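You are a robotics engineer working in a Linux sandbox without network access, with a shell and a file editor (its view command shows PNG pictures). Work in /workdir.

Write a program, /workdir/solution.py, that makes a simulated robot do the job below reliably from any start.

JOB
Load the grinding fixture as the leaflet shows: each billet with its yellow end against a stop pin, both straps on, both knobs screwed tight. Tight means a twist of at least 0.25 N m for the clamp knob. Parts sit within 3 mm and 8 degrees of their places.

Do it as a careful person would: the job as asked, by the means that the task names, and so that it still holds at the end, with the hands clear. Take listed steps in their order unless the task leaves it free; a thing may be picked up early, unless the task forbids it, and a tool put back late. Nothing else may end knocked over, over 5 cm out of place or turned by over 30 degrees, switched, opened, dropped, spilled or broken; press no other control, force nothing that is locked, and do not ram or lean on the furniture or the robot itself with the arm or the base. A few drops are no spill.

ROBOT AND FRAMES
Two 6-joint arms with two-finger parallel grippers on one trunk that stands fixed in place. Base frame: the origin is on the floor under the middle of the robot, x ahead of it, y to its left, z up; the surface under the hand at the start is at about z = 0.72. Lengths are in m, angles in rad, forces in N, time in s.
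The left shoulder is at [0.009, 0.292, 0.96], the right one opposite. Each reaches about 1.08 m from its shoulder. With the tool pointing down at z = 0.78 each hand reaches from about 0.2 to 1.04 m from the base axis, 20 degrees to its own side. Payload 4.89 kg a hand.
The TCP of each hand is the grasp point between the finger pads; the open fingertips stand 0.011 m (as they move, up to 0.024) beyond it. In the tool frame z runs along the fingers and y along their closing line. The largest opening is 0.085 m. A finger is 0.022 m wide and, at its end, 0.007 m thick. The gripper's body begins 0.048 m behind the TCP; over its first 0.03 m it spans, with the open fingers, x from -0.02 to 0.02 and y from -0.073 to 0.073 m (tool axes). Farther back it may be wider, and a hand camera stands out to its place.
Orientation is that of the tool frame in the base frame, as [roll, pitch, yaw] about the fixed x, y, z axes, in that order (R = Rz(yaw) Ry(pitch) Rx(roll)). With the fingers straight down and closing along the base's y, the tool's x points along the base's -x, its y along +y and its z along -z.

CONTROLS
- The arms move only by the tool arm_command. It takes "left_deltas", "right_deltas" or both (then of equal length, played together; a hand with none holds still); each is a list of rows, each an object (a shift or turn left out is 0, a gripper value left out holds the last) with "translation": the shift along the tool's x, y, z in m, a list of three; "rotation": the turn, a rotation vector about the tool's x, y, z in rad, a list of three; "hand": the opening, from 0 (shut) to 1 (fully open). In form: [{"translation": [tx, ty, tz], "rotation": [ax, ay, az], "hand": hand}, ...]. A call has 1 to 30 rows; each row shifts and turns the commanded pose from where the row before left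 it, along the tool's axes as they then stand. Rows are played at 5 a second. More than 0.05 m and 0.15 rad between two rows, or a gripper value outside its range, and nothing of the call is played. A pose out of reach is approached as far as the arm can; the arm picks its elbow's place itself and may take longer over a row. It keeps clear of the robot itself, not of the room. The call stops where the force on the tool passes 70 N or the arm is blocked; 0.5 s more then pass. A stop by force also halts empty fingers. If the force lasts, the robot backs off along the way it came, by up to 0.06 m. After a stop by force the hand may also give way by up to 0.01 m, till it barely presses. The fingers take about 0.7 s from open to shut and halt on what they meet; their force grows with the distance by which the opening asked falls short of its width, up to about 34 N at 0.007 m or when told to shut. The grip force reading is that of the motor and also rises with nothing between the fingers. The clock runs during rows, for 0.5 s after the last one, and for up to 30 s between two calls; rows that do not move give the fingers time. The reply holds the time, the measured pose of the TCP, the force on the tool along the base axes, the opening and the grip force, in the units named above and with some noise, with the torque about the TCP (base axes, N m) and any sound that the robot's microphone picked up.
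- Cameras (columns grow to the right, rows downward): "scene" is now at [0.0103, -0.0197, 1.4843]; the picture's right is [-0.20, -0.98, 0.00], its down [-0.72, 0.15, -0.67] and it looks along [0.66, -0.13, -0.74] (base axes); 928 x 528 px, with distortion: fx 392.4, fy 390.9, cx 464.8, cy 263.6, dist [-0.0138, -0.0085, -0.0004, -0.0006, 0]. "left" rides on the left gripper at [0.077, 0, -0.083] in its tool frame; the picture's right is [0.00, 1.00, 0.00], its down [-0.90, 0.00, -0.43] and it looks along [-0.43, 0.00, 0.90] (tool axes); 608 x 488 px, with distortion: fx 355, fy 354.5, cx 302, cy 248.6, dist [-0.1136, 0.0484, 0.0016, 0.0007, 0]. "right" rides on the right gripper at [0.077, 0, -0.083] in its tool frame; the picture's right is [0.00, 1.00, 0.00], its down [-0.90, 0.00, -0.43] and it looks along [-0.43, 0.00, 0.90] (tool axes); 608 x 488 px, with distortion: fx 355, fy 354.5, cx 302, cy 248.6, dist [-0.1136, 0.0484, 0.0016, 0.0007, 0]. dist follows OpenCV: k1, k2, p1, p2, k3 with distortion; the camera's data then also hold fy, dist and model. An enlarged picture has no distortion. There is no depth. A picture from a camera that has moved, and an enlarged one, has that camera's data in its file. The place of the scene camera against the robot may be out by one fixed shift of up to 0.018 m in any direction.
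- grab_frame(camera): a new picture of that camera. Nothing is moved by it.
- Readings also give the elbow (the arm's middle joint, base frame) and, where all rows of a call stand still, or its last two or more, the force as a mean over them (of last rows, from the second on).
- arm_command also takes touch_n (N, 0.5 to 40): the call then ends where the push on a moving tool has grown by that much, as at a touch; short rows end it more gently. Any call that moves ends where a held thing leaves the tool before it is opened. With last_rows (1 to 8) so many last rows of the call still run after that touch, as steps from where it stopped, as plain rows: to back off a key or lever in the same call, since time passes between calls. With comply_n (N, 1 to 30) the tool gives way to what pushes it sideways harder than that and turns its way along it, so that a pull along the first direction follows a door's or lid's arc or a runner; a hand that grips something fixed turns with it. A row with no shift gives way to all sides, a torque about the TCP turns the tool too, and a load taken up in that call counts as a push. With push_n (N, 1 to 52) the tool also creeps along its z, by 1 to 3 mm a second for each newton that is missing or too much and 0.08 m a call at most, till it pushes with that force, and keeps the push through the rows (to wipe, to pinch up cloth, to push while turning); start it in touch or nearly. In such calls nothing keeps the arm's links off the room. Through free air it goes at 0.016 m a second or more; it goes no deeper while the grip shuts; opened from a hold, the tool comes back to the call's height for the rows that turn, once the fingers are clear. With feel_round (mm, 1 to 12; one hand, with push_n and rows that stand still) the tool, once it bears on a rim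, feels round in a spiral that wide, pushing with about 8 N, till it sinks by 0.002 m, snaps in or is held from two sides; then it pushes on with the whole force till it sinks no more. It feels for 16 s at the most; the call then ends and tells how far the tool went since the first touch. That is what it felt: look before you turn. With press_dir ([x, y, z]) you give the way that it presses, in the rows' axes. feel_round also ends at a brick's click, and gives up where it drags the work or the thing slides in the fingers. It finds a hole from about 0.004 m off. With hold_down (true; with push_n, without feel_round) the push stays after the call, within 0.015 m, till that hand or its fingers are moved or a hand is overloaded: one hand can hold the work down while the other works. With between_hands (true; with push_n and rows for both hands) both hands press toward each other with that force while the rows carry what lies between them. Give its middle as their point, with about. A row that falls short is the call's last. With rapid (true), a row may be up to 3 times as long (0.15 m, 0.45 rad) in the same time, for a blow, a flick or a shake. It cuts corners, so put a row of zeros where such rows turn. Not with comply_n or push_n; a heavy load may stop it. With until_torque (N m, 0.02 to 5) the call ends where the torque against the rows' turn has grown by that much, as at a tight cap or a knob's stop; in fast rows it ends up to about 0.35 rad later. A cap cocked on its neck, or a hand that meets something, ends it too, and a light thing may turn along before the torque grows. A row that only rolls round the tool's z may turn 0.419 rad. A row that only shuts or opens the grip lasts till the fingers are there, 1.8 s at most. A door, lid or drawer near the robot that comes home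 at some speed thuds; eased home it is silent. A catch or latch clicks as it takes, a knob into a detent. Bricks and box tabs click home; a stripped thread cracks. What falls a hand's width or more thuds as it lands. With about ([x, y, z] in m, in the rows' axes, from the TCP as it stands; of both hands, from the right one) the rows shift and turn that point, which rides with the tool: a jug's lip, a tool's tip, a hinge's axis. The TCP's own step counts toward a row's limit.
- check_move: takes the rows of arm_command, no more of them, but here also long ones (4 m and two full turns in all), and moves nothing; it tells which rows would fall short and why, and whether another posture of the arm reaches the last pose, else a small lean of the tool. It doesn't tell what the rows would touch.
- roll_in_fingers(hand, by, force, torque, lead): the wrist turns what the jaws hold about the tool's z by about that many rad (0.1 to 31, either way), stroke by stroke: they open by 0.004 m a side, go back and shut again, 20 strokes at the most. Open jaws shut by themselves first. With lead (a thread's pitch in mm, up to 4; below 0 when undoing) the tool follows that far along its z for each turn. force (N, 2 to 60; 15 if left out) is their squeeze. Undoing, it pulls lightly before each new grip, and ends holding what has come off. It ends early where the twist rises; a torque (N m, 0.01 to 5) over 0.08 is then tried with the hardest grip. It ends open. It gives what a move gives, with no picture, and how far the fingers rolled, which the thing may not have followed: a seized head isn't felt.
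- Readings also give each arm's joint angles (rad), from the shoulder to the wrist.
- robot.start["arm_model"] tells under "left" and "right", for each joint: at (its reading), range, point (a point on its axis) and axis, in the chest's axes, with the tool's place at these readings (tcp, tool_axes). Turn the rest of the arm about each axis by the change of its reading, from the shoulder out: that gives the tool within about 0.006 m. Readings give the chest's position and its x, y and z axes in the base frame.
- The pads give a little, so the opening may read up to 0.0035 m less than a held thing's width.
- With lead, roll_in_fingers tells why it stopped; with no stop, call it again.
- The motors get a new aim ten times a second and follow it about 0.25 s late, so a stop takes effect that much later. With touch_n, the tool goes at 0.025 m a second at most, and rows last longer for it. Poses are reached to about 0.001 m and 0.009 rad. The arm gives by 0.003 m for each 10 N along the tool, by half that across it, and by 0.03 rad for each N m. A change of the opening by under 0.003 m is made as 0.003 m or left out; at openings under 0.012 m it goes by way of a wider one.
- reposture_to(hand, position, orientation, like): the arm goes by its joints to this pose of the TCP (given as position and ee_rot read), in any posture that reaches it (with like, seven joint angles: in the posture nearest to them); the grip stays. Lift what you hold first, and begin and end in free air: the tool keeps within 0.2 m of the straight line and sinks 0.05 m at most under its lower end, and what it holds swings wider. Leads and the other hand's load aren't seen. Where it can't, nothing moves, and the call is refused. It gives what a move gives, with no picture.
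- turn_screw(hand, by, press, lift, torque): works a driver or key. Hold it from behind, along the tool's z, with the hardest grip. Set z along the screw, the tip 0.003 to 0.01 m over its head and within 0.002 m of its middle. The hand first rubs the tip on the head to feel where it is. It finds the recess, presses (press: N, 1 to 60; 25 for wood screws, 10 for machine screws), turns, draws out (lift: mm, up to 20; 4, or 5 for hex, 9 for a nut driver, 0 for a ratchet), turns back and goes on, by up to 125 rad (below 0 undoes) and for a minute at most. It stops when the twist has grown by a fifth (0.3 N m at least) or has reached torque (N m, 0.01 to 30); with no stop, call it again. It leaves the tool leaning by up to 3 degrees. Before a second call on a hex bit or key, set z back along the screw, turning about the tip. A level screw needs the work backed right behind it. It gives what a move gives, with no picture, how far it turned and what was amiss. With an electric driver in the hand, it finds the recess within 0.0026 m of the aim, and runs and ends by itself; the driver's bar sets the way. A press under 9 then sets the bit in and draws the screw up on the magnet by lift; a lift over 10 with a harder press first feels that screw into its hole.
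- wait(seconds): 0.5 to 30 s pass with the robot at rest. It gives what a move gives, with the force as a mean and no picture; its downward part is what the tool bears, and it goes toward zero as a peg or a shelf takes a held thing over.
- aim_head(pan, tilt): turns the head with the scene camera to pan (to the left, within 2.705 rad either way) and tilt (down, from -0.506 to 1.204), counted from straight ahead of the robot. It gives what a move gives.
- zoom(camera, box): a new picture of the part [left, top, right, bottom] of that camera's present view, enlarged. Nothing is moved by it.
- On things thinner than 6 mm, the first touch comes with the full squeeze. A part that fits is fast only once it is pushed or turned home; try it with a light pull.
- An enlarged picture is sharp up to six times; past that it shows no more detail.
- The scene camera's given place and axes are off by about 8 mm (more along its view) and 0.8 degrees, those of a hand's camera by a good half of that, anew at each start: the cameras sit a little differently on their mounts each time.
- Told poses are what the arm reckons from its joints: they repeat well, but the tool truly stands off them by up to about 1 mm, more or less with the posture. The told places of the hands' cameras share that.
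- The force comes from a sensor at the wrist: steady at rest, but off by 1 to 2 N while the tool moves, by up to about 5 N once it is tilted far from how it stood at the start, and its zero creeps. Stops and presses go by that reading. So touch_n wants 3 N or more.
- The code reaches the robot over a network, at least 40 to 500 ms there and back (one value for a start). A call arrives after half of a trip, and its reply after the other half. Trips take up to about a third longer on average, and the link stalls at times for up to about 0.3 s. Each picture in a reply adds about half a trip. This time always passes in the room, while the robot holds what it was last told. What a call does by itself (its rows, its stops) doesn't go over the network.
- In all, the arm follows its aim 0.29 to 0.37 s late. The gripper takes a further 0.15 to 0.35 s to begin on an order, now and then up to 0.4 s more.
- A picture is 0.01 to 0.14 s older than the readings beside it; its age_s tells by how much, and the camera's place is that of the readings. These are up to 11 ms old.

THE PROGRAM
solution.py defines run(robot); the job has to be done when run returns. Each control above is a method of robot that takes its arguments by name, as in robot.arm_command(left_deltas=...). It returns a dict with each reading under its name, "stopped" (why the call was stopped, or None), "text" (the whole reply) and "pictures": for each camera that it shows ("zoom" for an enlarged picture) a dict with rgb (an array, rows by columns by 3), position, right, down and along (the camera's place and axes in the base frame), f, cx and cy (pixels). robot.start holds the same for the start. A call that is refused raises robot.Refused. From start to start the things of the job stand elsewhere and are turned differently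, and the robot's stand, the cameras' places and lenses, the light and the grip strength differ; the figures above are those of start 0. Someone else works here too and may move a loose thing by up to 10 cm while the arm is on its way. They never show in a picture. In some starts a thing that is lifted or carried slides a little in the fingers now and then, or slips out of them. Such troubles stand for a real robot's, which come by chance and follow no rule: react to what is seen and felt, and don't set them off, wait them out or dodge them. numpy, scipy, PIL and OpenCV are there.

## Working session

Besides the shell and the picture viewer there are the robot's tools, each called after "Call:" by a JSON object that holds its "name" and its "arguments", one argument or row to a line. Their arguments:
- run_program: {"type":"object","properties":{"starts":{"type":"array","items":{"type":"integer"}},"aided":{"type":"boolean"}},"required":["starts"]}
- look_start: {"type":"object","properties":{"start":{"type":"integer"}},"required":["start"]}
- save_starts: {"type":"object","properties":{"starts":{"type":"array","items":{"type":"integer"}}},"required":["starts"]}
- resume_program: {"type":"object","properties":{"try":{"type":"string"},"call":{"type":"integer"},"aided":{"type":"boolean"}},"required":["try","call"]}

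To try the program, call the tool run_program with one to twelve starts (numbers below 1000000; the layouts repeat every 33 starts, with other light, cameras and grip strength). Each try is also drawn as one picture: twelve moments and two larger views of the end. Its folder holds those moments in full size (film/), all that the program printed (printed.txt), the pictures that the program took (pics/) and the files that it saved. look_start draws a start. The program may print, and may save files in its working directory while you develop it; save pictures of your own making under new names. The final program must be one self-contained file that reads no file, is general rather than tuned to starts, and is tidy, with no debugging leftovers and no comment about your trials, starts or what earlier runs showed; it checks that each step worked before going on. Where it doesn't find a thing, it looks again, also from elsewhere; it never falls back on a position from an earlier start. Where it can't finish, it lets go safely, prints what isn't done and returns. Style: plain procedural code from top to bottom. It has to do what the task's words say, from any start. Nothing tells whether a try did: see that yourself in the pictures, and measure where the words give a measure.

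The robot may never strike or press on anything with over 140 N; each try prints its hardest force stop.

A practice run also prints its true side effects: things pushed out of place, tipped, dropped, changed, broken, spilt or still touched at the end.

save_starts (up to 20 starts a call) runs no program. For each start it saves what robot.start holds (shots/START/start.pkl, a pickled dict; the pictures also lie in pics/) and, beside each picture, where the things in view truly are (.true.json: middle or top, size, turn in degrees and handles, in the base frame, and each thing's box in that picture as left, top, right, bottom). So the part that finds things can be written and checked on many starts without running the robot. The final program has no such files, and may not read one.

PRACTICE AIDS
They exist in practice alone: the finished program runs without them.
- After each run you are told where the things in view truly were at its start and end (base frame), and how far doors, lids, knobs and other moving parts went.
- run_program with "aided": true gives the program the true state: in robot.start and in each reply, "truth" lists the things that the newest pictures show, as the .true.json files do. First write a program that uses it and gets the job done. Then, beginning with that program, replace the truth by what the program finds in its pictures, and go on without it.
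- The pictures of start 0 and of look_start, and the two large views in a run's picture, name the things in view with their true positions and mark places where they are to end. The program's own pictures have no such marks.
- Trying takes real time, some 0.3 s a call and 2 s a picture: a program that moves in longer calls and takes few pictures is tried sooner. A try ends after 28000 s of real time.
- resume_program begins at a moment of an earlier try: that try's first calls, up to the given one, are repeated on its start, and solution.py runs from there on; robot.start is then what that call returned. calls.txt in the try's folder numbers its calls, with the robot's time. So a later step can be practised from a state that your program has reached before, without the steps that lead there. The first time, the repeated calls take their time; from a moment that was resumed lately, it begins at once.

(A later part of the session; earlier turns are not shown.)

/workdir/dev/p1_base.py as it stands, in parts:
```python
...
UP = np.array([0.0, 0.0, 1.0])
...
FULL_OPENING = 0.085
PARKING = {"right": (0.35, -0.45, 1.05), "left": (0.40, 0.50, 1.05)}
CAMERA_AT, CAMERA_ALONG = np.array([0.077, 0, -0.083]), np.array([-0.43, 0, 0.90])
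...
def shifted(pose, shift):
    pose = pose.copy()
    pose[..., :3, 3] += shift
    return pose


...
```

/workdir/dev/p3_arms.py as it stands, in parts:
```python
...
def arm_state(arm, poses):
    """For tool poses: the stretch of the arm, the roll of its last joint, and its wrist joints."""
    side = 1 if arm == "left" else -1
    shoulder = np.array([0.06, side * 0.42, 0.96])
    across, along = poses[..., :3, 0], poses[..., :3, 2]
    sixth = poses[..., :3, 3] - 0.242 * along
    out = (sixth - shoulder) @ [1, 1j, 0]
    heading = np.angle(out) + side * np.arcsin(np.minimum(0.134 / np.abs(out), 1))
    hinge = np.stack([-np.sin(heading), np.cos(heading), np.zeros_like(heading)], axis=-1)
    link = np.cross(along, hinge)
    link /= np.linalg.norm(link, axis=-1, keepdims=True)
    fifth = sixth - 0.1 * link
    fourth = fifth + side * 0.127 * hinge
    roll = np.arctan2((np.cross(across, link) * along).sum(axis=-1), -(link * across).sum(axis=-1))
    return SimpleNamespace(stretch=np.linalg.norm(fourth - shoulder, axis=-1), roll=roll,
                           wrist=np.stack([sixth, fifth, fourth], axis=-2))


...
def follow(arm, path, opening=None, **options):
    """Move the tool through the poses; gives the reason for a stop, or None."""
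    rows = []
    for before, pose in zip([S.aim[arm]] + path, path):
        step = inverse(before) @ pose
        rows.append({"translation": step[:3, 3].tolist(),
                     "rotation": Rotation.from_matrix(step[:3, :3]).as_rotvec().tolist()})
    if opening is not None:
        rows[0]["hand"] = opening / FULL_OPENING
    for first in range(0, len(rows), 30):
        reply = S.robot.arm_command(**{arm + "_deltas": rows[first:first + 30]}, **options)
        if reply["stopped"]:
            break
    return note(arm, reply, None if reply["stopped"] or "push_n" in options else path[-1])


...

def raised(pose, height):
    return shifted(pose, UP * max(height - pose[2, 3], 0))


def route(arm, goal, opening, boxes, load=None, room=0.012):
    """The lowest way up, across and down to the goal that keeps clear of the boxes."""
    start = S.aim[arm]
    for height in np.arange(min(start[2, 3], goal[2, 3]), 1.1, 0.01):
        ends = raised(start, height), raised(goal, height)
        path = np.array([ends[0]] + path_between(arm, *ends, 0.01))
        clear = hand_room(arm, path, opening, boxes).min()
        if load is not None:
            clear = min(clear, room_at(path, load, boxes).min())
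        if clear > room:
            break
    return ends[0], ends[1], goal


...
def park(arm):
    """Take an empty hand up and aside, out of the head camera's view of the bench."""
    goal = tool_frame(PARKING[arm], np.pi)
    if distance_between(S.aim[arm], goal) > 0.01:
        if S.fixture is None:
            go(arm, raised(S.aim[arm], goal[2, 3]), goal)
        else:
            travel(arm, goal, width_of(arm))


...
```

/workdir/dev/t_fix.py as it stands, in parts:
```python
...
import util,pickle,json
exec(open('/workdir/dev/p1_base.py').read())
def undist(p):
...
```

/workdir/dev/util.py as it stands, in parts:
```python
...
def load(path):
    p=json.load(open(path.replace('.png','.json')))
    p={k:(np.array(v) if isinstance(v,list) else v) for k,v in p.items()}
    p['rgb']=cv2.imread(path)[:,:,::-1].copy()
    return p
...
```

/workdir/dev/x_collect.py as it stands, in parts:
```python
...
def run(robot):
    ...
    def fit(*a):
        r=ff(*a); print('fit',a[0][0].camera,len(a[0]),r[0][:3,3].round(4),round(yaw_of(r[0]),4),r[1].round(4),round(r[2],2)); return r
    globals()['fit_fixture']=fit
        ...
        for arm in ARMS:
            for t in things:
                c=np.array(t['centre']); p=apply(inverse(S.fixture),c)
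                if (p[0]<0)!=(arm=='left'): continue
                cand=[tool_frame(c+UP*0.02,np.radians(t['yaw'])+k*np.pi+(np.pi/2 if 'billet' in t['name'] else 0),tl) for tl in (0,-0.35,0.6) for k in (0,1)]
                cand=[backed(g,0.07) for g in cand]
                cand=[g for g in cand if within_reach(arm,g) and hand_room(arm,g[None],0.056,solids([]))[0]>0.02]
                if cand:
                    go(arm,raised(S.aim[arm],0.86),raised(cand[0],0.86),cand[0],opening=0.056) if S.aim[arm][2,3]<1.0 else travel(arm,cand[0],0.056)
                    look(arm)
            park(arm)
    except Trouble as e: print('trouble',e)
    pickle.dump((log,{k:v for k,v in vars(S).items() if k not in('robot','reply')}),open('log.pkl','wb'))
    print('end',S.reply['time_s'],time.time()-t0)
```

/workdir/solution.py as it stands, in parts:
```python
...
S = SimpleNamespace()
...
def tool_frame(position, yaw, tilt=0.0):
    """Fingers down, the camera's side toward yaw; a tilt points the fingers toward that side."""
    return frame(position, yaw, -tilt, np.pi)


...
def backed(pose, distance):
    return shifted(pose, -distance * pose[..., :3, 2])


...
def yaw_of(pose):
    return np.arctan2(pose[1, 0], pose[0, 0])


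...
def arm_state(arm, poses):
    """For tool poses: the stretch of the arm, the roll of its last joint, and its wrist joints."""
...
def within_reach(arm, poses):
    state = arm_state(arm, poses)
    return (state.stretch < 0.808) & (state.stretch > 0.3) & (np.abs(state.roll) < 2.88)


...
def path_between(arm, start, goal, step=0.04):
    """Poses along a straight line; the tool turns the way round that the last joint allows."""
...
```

View /workdir/runs/010_start6/film.png

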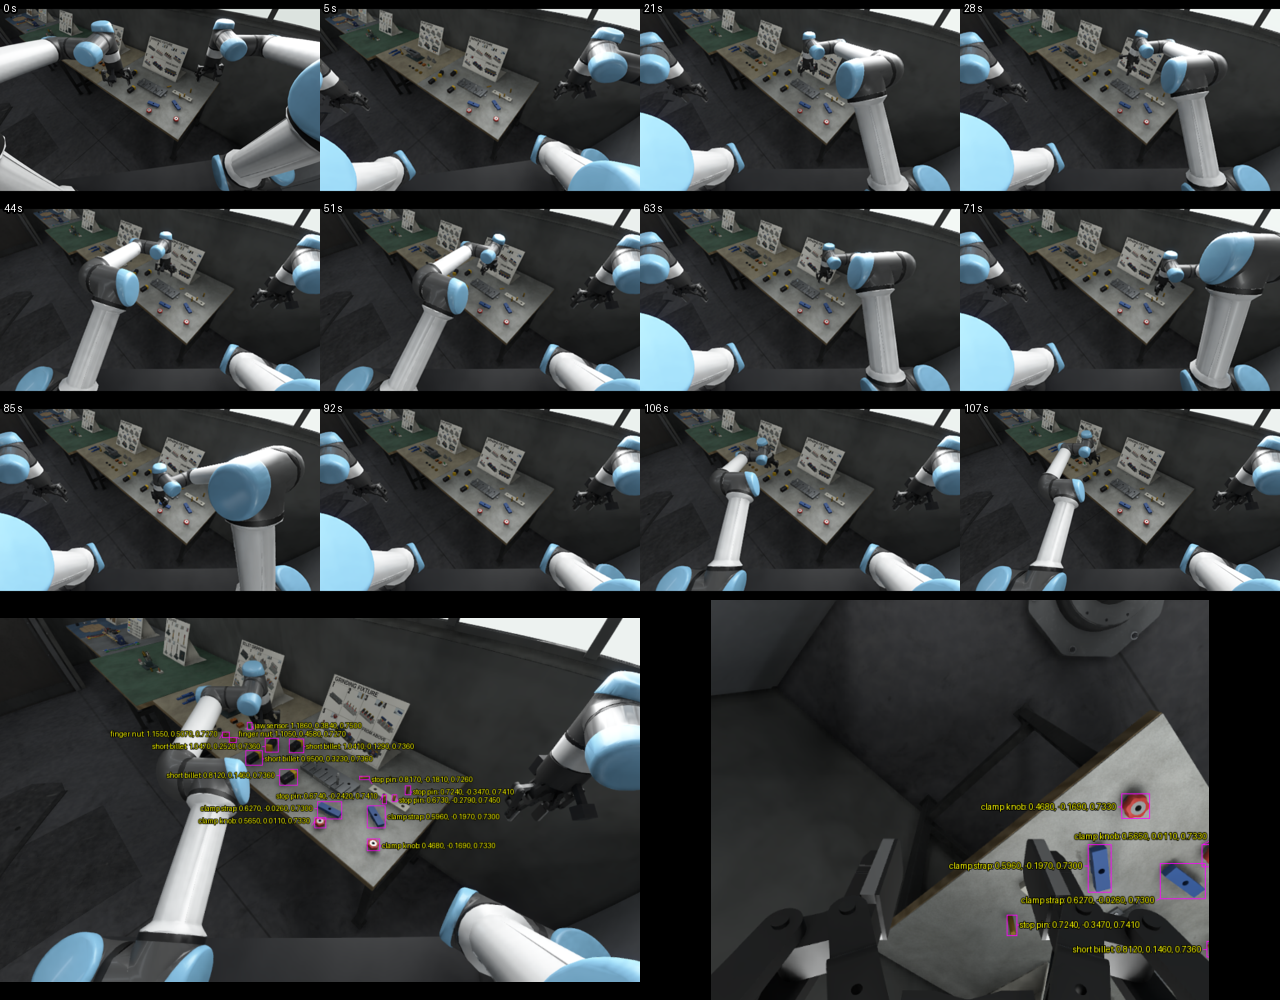

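```bash
cd /workdir; cat > /tmp/t.py <<'E'
import pickle
exec(open('/workdir/solution.py').read())
log,st=pickle.load(open('runs/010_start6/log.pkl','rb'))
vars(S).update(st)
np.set_printoptions(precision=3,suppress=True)
for k,v,t,h in log[-3:]:
    p=h['left'][0]; print(k,p[:3,3],yaw_of(p),p[:3,2],vars(arm_state('left',p)))
p=S.aim['left']; print(p[:3,3],yaw_of(p),p[:3,2],vars(arm_state('left',p)))
for t in log[-8][2]: print(t['name'],t['centre'],t['yaw'])
for k,v,t,h in log[:22]: print(k,v.rgb.shape,round(v.f))
E
python /tmp/t.py
```

```text
{'camera': 'left', 'box': [0, 0, 608, 488]} [0.951 0.323 0.827] -0.667 [ 0.001 -0.002 -1.   ] {'stretch': np.float64(0.7933510229905301), 'roll': np.float64(-2.4324891859909914), 'wrist': array([[0.951, 0.323, 1.069],
       [0.851, 0.319, 1.069],
       [0.845, 0.446, 1.069]])}
{'camera': 'left', 'box': [0, 0, 608, 488]} [0.812 0.145 0.826] -0.759 [-0.003  0.007 -1.   ] {'stretch': np.float64(0.6988942668576319), 'roll': np.float64(-2.5671946207302323), 'wrist': array([[0.812, 0.143, 1.068],
       [0.714, 0.162, 1.069],
       [0.737, 0.286, 1.069]])}
{'camera': 'left', 'box': [0, 0, 608, 488]} [1.024 0.259 0.822] 2.843 [ 0.326 -0.098 -0.94 ] {'stretch': np.float64(0.7935969067352772), 'roll': np.float64(0.2783669536548618), 'wrist': array([[0.946, 0.283, 1.049],
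       [0.851, 0.283, 1.017],
       [0.852, 0.41 , 1.017]])}
[1.02  0.248 0.859] -3.126 [ 0.254  0.007 -0.967] {'stretch': np.float64(0.8156885697256983), 'roll': np.float64(-0.05775039200349908), 'wrist': array([[0.958, 0.246, 1.093],
       [0.862, 0.25 , 1.068],
       [0.867, 0.377, 1.068]])}
stop pin [0.817, -0.181, 0.726] 11.0
short billet [0.95, 0.323, 0.736] -128.0
stop pin [0.674, -0.242, 0.741] 99.0
short billet [0.812, 0.146, 0.736] -134.0
stop pin [0.673, -0.279, 0.745] -135.0
short billet [1.047, 0.252, 0.736] 73.0
stop pin [0.724, -0.347, 0.741] -59.0
short billet [1.041, 0.129, 0.736] -127.0
clamp strap [0.627, -0.026, 0.73] -125.0
clamp strap [0.596, -0.197, 0.73] -162.0
clamp knob [0.565, 0.011, 0.733] -41.0
clamp knob [0.468, -0.169, 0.733] -56.0
leaflet [1.086, -0.17, 0.853] -136.0
{'camera': 'scene', 'box': [0, 0, 928, 528]} (525, 928, 3) 333
{'camera': 'scene', 'box': [285, 175, 640, 325]} (525, 928, 3) 963
{'camera': 'scene', 'box': [415, 172, 534, 278]} (525, 928, 3) 1822
{'camera': 'scene', 'box': [375, 75, 685, 313]} (525, 928, 3) 803
{'camera': 'right', 'box': [0, 0, 608, 488]} (486, 608, 3) 330
{'camera': 'right', 'box': [0, 0, 608, 488]} (486, 608, 3) 330
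{'camera': 'right', 'box': [0, 0, 608, 488]} (486, 608, 3) 330
{'camera': 'right', 'box': [0, 0, 608, 488]} (486, 608, 3) 330
{'camera': 'right', 'box': [0, 0, 608, 488]} (486, 608, 3) 330
{'camera': 'left', 'box': [0, 0, 608, 488]} (486, 608, 3) 330
{'camera': 'left', 'box': [0, 0, 608, 488]} (486, 608, 3) 330
{'camera': 'left', 'box': [0, 0, 608, 488]} (486, 608, 3) 330
{'camera': 'left', 'box': [0, 0, 608, 488]} (486, 608, 3) 330
{'camera': 'left', 'box': [0, 0, 608, 488]} (486, 608, 3) 330
{'camera': 'scene', 'box': [375, 75, 685, 313]} (525, 928, 3) 803
{'camera': 'scene', 'box': [300, 135, 543, 298]} (525, 928, 3) 1182
{'camera': 'scene', 'box': [385, 181, 672, 427]} (525, 928, 3) 779
{'camera': 'scene', 'box': [300, 135, 679, 434]} (525, 928, 3) 640
{'camera': 'right', 'box': [0, 0, 608, 488]} (486, 608, 3) 330
{'camera': 'right', 'box': [0, 0, 608, 488]} (486, 608, 3) 330
{'camera': 'right', 'box': [0, 0, 608, 488]} (486, 608, 3) 330
{'camera': 'right', 'box': [0, 0, 608, 488]} (486, 608, 3) 330
```

```bash
cd /workdir/dev; python - <<'E'
s=open('p3_arms.py').read()
s=s.replace('''    shoulder = np.array([0.06, side * 0.42, 0.96])
    across,''','''    shoulder = SHOULDERS[arm]
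    across,''')
s=s.replace('rows[0]["hand"] = opening / FULL_OPENING','rows[0]["hand"] = min(opening / FULL_OPENING, 1.0)')
s=s.replace('''def raised(pose, height):
    return shifted(pose, UP * max(height - pose[2, 3], 0))
''','''def raised(arm, pose, height):
    """The pose lifted to at least that height, and drawn in as far as the arm's reach asks."""
    pose = shifted(pose, UP * max(height - pose[2, 3], 0))
    inward = (SHOULDERS[arm] - pose[:3, 3]) * [1, 1, 0]
    while arm_state(arm, pose).stretch > 0.81:
        pose = shifted(pose, 0.002 * inward)
    return pose
''')
s=s.replace('raised(start, height), raised(goal, height)','raised(arm, start, height), raised(arm, goal, height)').replace('raised(S.aim[arm], goal[2, 3])','raised(arm, S.aim[arm], goal[2, 3])')
open('p3_arms.py','w').write(s)
s=open('p1_base.py').read()
s=s.replace('''PARKING =''','''SHOULDERS = {"right": np.array([0.06, -0.42, 0.96]), "left": np.array([0.06, 0.42, 0.96])}
PARKING =''')
open('p1_base.py','w').write(s)
s=open('x_collect.py').read()
s=s.replace('raised(S.aim[arm],0.86),raised(cand[0],0.86)','raised(arm,S.aim[arm],0.86),raised(arm,cand[0],0.86)').replace("r=ff(*a); print(","r=ff(*a); len(a[0])>1 and print(")
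open('x_collect.py','w').write(s)
E
cat p1_base.py p2a_solids.py p3_arms.py x_collect.py > ../solution.py; python -c "exec(open('/workdir/solution.py').read())"
```

```text
(no output)
```

Call:
{"name": "run_program", "arguments": {
  "starts": [2,4,9,12,13,15,19],
  "aided": true
}}

```text
start 2: the program ran to its end; ended at 116 s after 58 calls; force stops 0; side effects: none; picture: runs/011_start2/film.png
truly, at the start (base frame, m): stop pin middle [0.735, -0.217, 0.745], turned -135.0 degrees; short billet middle [0.825, 0.248, 0.736], turned -14.0 degrees; stop pin middle [0.704, -0.248, 0.745], turned -135.0 degrees; short billet middle [0.787, 0.154, 0.736], turned -128.0 degrees; stop pin middle [0.672, -0.279, 0.745], turned -135.0 degrees; short billet middle [1.01, 0.201, 0.736], turned 52.0 degrees; stop pin middle [0.649, -0.41, 0.741], turned -118.0 degrees; short billet middle [1.043, 0.025, 0.736], turned -168.0 degrees; clamp strap middle [0.586, -0.095, 0.73], turned 101.0 degrees; clamp strap middle [0.624, -0.24, 0.73], turned -128.0 degrees; clamp knob middle [0.642, 0.044, 0.733], turned 89.0 degrees; clamp knob middle [0.531, -0.185, 0.733], turned 76.0 degrees
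truly, at the end (base frame, m): stop pin middle [0.735, -0.217, 0.745], turned -135.0 degrees; short billet middle [0.825, 0.248, 0.736], turned -14.0 degrees; stop pin middle [0.704, -0.248, 0.745], turned -135.0 degrees; short billet middle [0.787, 0.154, 0.736], turned -128.0 degrees; stop pin middle [0.672, -0.279, 0.745], turned -135.0 degrees; short billet middle [1.01, 0.201, 0.736], turned 52.0 degrees; stop pin middle [0.649, -0.41, 0.741], turned -118.0 degrees; short billet middle [1.043, 0.025, 0.736], turned -168.0 degrees; clamp strap middle [0.586, -0.095, 0.73], turned 101.0 degrees; clamp strap middle [0.624, -0.24, 0.73], turned -128.0 degrees; clamp knob middle [0.642, 0.044, 0.733], turned 89.0 degrees; clamp knob middle [0.531, -0.185, 0.733], turned 76.0 degrees
fit right 5 [ 0.8076 -0.016   0.7187] -2.356 [ 0.0052  0.0006  0.0069 -0.0001  0.0021 -0.0112] 0.78
fit left 5 [ 0.8077 -0.0143  0.72  ] -2.3504 [-0.0006  0.0019  0.0013  0.0043  0.004  -0.004 ] 0.86
set up 56.7 74.46344590187073
end 115.8 145.46464276313782

start 4: the program ran to its end; ended at 104 s after 59 calls; force stops 0; side effects: none; picture: runs/011_start4/film.png
truly, at the start (base frame, m): stop pin middle [0.735, -0.076, 0.745], turned -135.0 degrees; short billet middle [0.928, 0.426, 0.736], turned 66.0 degrees; stop pin middle [0.674, -0.095, 0.741], turned -156.0 degrees; short billet middle [0.843, 0.286, 0.736], turned -151.0 degrees; stop pin middle [0.672, -0.138, 0.745], turned -135.0 degrees; short billet middle [1.067, 0.316, 0.736], turned 59.0 degrees; stop pin middle [0.641, -0.169, 0.745], turned -135.0 degrees; short billet middle [1.07, 0.209, 0.736], turned -114.0 degrees; clamp strap middle [0.627, 0.064, 0.73], turned -102.0 degrees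; clamp strap middle [0.597, -0.073, 0.73], turned 14.0 degrees; clamp knob middle [0.731, 0.207, 0.733], turned 172.0 degrees; clamp knob middle [0.534, 0.006, 0.733], turned -153.0 degrees
truly, at the end (base frame, m): stop pin middle [0.735, -0.076, 0.745], turned -135.0 degrees; short billet middle [0.928, 0.426, 0.736], turned 66.0 degrees; stop pin middle [0.674, -0.095, 0.741], turned -156.0 degrees; short billet middle [0.843, 0.286, 0.736], turned -151.0 degrees; stop pin middle [0.672, -0.138, 0.745], turned -135.0 degrees; short billet middle [1.067, 0.316, 0.736], turned 59.0 degrees; stop pin middle [0.641, -0.169, 0.745], turned -135.0 degrees; short billet middle [1.07, 0.209, 0.736], turned -114.0 degrees; clamp strap middle [0.627, 0.064, 0.73], turned -102.0 degrees; clamp strap middle [0.597, -0.073, 0.73], turned 14.0 degrees; clamp knob middle [0.731, 0.207, 0.733], turned 172.0 degrees; clamp knob middle [0.534, 0.006, 0.733], turned -153.0 degrees
fit right 5 [0.8076 0.1264 0.72  ] -2.3565 [-0.0022 -0.0023  0.0027 -0.0018 -0.0055 -0.0013] 0.88
fit left 5 [0.807  0.1247 0.7198] -2.3576 [-0.0025  0.0026 -0.0029  0.0036  0.0082  0.0013] 0.88
set up 52.7 66.5475058555603
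end 104.3 133.12935853004456

start 9: the program ran to its end; ended at 109 s after 61 calls; force stops 0; side effects: none; picture: runs/011_start9/film.png
truly, at the start (base frame, m): stop pin middle [0.873, -0.084, 0.745], turned -90.0 degrees; short billet middle [0.688, 0.474, 0.736], turned -74.0 degrees; stop pin middle [0.873, -0.128, 0.745], turned -90.0 degrees; short billet middle [0.639, 0.211, 0.736], turned -125.0 degrees; stop pin middle [0.873, -0.172, 0.745], turned -90.0 degrees; short billet middle [0.81, 0.424, 0.736], turned 93.0 degrees; stop pin middle [0.873, -0.216, 0.745], turned -90.0 degrees; short billet middle [0.912, 0.264, 0.736], turned 154.0 degrees; clamp strap middle [0.712, -0.017, 0.73], turned -71.0 degrees; clamp strap middle [0.748, -0.175, 0.73], turned -89.0 degrees; clamp knob middle [0.627, -0.055, 0.733], turned 30.0 degrees; clamp knob middle [0.588, -0.145, 0.733], turned -60.0 degrees
truly, at the end (base frame, m): stop pin middle [0.873, -0.084, 0.745], turned -90.0 degrees; short billet middle [0.688, 0.474, 0.736], turned -74.0 degrees; stop pin middle [0.873, -0.128, 0.745], turned -90.0 degrees; short billet middle [0.639, 0.211, 0.736], turned -125.0 degrees; stop pin middle [0.873, -0.172, 0.745], turned -90.0 degrees; short billet middle [0.81, 0.424, 0.736], turned 93.0 degrees; stop pin middle [0.873, -0.216, 0.745], turned -90.0 degrees; short billet middle [0.912, 0.264, 0.736], turned 154.0 degrees; clamp strap middle [0.712, -0.017, 0.73], turned -71.0 degrees; clamp strap middle [0.748, -0.175, 0.73], turned -89.0 degrees; clamp knob middle [0.627, -0.055, 0.733], turned 30.0 degrees; clamp knob middle [0.588, -0.145, 0.733], turned -60.0 degrees; finger nut middle [0.658, 0.655, 0.727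], turned -90.0 degrees
fit right 5 [0.7823 0.109  0.7199] -1.5688 [-0.0038 -0.0019 -0.002  -0.0015  0.0037 -0.0038] 0.84
fit left 5 [0.7812 0.1099 0.7198] -1.5737 [ 0.001   0.0025  0.0025  0.0036 -0.0032  0.0003] 0.87
set up 56.2 72.64205026626587
end 109.3 145.86904048919678

start 12: the program ran to its end; ended at 138 s after 62 calls; force stops 0; side effects: none; picture: runs/011_start12/film.png
truly, at the start (base frame, m): stop pin middle [0.873, -0.084, 0.745], turned -90.0 degrees; short billet middle [0.628, 0.446, 0.736], turned -120.0 degrees; stop pin middle [0.873, -0.128, 0.745], turned -90.0 degrees; short billet middle [0.633, 0.255, 0.736], turned -73.0 degrees; stop pin middle [0.873, -0.172, 0.745], turned -90.0 degrees; short billet middle [0.729, 0.402, 0.736], turned 80.0 degrees; stop pin middle [0.873, -0.216, 0.745], turned -90.0 degrees; short billet middle [0.928, 0.298, 0.736], turned -93.0 degrees; clamp strap middle [0.663, -0.088, 0.73], turned 86.0 degrees; clamp strap middle [0.717, -0.105, 0.73], turned -102.0 degrees; clamp knob middle [0.654, 0.005, 0.733], turned -169.0 degrees; clamp knob middle [0.671, -0.28, 0.733], turned -144.0 degrees
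truly, at the end (base frame, m): stop pin middle [0.873, -0.084, 0.745], turned -90.0 degrees; short billet middle [0.582, 0.383, 0.736], turned -125.0 degrees; stop pin middle [0.873, -0.128, 0.745], turned -90.0 degrees; short billet middle [0.633, 0.255, 0.736], turned -73.0 degrees; stop pin middle [0.873, -0.172, 0.745], turned -90.0 degrees; short billet middle [0.729, 0.402, 0.736], turned 80.0 degrees; stop pin middle [0.873, -0.216, 0.745], turned -90.0 degrees; short billet middle [0.928, 0.298, 0.736], turned -93.0 degrees; clamp strap middle [0.663, -0.088, 0.73], turned 86.0 degrees; clamp strap middle [0.717, -0.105, 0.73], turned -102.0 degrees; clamp knob middle [0.654, 0.005, 0.733], turned -169.0 degrees; clamp knob middle [0.671, -0.28, 0.733], turned -144.0 degrees; finger nut middle [0.658, 0.655, 0.727], turned -90.0 degrees
fit right 5 [0.7822 0.1087 0.7194] -1.5689 [-0.0025 -0.0006  0.0033  0.0003  0.0065 -0.0012] 0.85
fit left 5 [0.7817 0.1109 0.7201] -1.571 [ 0.0007 -0.0038 -0.0029 -0.0062  0.0017  0.0044] 0.86
set up 63.0 73.18655967712402
end 137.5 159.3664209842682

start 13: the program ran to its end; ended at 141 s after 60 calls; force stops 0; side effects: none; picture: runs/011_start13/film.png
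truly, at the start (base frame, m): stop pin middle [0.601, -0.076, 0.741], turned 5.0 degrees; short billet middle [0.821, 0.425, 0.736], turned -108.0 degrees; stop pin middle [0.566, -0.127, 0.741], turned 36.0 degrees; short billet middle [0.701, 0.236, 0.736], turned -113.0 degrees; stop pin middle [0.566, -0.173, 0.745], turned -135.0 degrees; short billet middle [1.006, 0.26, 0.736], turned 45.0 degrees; stop pin middle [0.573, -0.275, 0.741], turned -29.0 degrees; short billet middle [0.821, 0.278, 0.736], turned 152.0 degrees; clamp strap middle [0.447, -0.053, 0.73], turned -150.0 degrees; clamp strap middle [0.5, -0.106, 0.73], turned -164.0 degrees; clamp knob middle [0.544, 0.032, 0.733], turned -54.0 degrees; clamp knob middle [0.485, 0.07, 0.733], turned -166.0 degrees; leaflet middle [0.849, -0.115, 0.853], turned -125.0 degrees
truly, at the end (base frame, m): stop pin middle [0.601, -0.076, 0.741], turned 5.0 degrees; short billet middle [0.821, 0.425, 0.736], turned -108.0 degrees; stop pin middle [0.566, -0.127, 0.741], turned 36.0 degrees; short billet middle [0.701, 0.236, 0.736], turned -113.0 degrees; stop pin middle [0.566, -0.173, 0.745], turned -135.0 degrees; short billet middle [1.006, 0.26, 0.736], turned 45.0 degrees; stop pin middle [0.573, -0.275, 0.741], turned -29.0 degrees; short billet middle [0.821, 0.278, 0.736], turned 152.0 degrees; clamp strap middle [0.447, -0.053, 0.73], turned -150.0 degrees; clamp strap middle [0.5, -0.106, 0.73], turned -164.0 degrees; clamp knob middle [0.544, 0.032, 0.733], turned -54.0 degrees; clamp knob middle [0.485, 0.07, 0.733], turned -166.0 degrees
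fit right 5 [0.7013 0.0903 0.7198] -2.3517 [ 0.0027 -0.0054  0.0003 -0.0017 -0.0016  0.0067] 0.85
fit left 5 [0.7008 0.0913 0.7202] -2.3582 [ 0.0023  0.0018 -0.0029  0.0016  0.002  -0.0012] 0.83
set up 61.5 74.7944860458374
end 141.1 163.7590446472168

start 15: the program ran to its end; ended at 95 s after 58 calls; force stops 0; side effects: none; picture: runs/011_start15/film.png
truly, at the start (base frame, m): stop pin middle [0.629, -0.111, 0.745], turned -135.0 degrees; short billet middle [0.888, 0.361, 0.736], turned -115.0 degrees; stop pin middle [0.598, -0.142, 0.745], turned -135.0 degrees; short billet middle [0.847, 0.191, 0.736], turned -137.0 degrees; stop pin middle [0.566, -0.173, 0.745], turned -135.0 degrees; short billet middle [1.035, 0.167, 0.736], turned 24.0 degrees; stop pin middle [0.535, -0.204, 0.745], turned -135.0 degrees; short billet middle [0.939, 0.114, 0.736], turned -141.0 degrees; clamp strap middle [0.492, 0.015, 0.73], turned -114.0 degrees; clamp strap middle [0.483, -0.108, 0.73], turned -140.0 degrees; clamp knob middle [0.513, 0.125, 0.733], turned -167.0 degrees; clamp knob middle [0.378, -0.053, 0.733], turned -101.0 degrees
truly, at the end (base frame, m): stop pin middle [0.629, -0.111, 0.745], turned -135.0 degrees; short billet middle [0.888, 0.361, 0.736], turned -115.0 degrees; stop pin middle [0.598, -0.142, 0.745], turned -135.0 degrees; short billet middle [0.847, 0.191, 0.736], turned -137.0 degrees; stop pin middle [0.566, -0.173, 0.745], turned -135.0 degrees; short billet middle [1.035, 0.167, 0.736], turned 24.0 degrees; stop pin middle [0.535, -0.204, 0.745], turned -135.0 degrees; short billet middle [0.939, 0.114, 0.736], turned -141.0 degrees; clamp strap middle [0.492, 0.015, 0.73], turned -114.0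 degrees; clamp strap middle [0.483, -0.108, 0.73], turned -140.0 degrees; clamp knob middle [0.513, 0.125, 0.733], turned -167.0 degrees; clamp knob middle [0.378, -0.053, 0.733], turned -101.0 degrees; leaflet middle [0.945, -0.104, 0.853], turned -133.0 degrees; jaw sensor middle [1.08, 0.49, 0.75], turned -135.0 degrees; jaw slider middle [1.186, 0.454, 0.748], turned -137.0 degrees; finger nut middle [0.999, 0.564, 0.727], turned -135.0 degrees
fit right 5 [0.7003 0.0907 0.7197] -2.3517 [-0.0002  0.001  -0.0011  0.0016  0.0114  0.0057] 0.86
fit left 5 [0.702  0.0914 0.72  ] -2.3532 [-0.0002 -0.0029 -0.0054  0.0021  0.001  -0.0002] 0.89
set up 54.7 73.86389565467834
trouble the left hand didn't get where it should (None)
end 94.5 132.5375578403473

start 19: the program ran to its end; ended at 110 s after 57 calls; force stops 0; side effects: none; picture: runs/011_start19/film.png
truly, at the start (base frame, m): stop pin middle [0.77, -0.111, 0.745], turned -135.0 degrees; short billet middle [0.955, 0.437, 0.736], turned -110.0 degrees; stop pin middle [0.739, -0.142, 0.745], turned -135.0 degrees; short billet middle [0.903, 0.333, 0.736], turned -122.0 degrees; stop pin middle [0.708, -0.173, 0.745], turned -135.0 degrees; short billet middle [1.103, 0.251, 0.736], turned 22.0 degrees; stop pin middle [0.622, -0.11, 0.741], turned -28.0 degrees; short billet middle [1.036, 0.077, 0.736], turned -143.0 degrees; clamp strap middle [0.617, -0.028, 0.73], turned -112.0 degrees; clamp strap middle [0.702, -0.094, 0.73], turned -145.0 degrees; clamp knob middle [0.621, 0.125, 0.733], turned 141.0 degrees; clamp knob middle [0.536, 0.026, 0.733], turned 65.0 degrees
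truly, at the end (base frame, m): stop pin middle [0.77, -0.111, 0.745], turned -135.0 degrees; short billet middle [0.955, 0.437, 0.736], turned -110.0 degrees; stop pin middle [0.739, -0.142, 0.745], turned -135.0 degrees; short billet middle [0.903, 0.333, 0.736], turned -122.0 degrees; stop pin middle [0.708, -0.173, 0.745], turned -135.0 degrees; short billet middle [1.103, 0.251, 0.736], turned 22.0 degrees; stop pin middle [0.622, -0.11, 0.741], turned -28.0 degrees; short billet middle [1.036, 0.077, 0.736], turned -143.0 degrees; clamp strap middle [0.617, -0.028, 0.73], turned -112.0 degrees; clamp strap middle [0.702, -0.094, 0.73], turned -145.0 degrees; clamp knob middle [0.621, 0.125, 0.733], turned 141.0 degrees; clamp knob middle [0.536, 0.026, 0.733], turned 65.0 degrees
fit right 5 [0.8426 0.0911 0.72  ] -2.3537 [-0.0007  0.0024  0.0017 -0.0042 -0.0042 -0.0012] 0.85
fit left 5 [0.8431 0.0895 0.7201] -2.3578 [-0.0043  0.0003  0.0006  0.0008  0.003   0.0003] 0.87
set up 56.6 74.86125135421753
end 109.9 145.88230872154236
```

```bash
cd /workdir; cat > /tmp/t.py <<'E'
import pickle
exec(open('/workdir/solution.py').read())
log,st=pickle.load(open('runs/011_start15/log.pkl','rb'))
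vars(S).update(st)
np.set_printoptions(precision=3,suppress=True)
for k,v,t,h in log[-2:]:
    p=h['left'][0]; a=arm_state('left',p); print(k,p[:3,3],yaw_of(p),p[:3,2],a.stretch,a.roll)
q=S.aim['left']; a=arm_state('left',q); print(q[:3,3],yaw_of(q),q[:3,2],a.stretch,a.roll)
t=[t for t in log[17][2] if 'billet' in t['name']][2]; c=np.array(t['centre']); arm='left'
cand=[backed(tool_frame(c+UP*0.02,np.radians(t['yaw'])+k*np.pi+np.pi/2,tl),0.07) for tl in (0,-0.35,0.6) for k in (0,1)]
g=[g for g in cand if within_reach(arm,g)][0]; print(g[:3,3],yaw_of(g),g[:3,2])
for x in path_between(arm,raised(arm,p,.86),raised(arm,g,.86))+[g]:
    a=arm_state(arm,x); print(x[:3,3],a.stretch.round(3),a.roll.round(2))
E
python /tmp/t.py; tail -3 runs/011_start15/calls.txt
```

```text
{'camera': 'left', 'box': [0, 0, 608, 488]} [0.846 0.191 0.827] -0.8209999999999998 [ 0.003  0.002 -1.   ] 0.7158828609953918 -2.4406965148011333
{'camera': 'left', 'box': [0, 0, 608, 488]} [1.019 0.203 0.813] -1.152 [ 0.226 -0.517 -0.825] 0.8022033839799256 -2.0097554262609645
[1.014 0.194 0.853] -1.2759999999999998 [ 0.161 -0.511 -0.845] 0.8168552230714541 -1.8796543921218607
[1.019 0.203 0.814] -1.151917306316257 [ 0.23  -0.516 -0.825]
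[1.019 0.203 0.86 ] 0.805 -2.01
[1.019 0.203 0.814] 0.802 -2.01
56 91.9 s zoom
57 93.5 s arm_command
58 94.5 s arm_command
```

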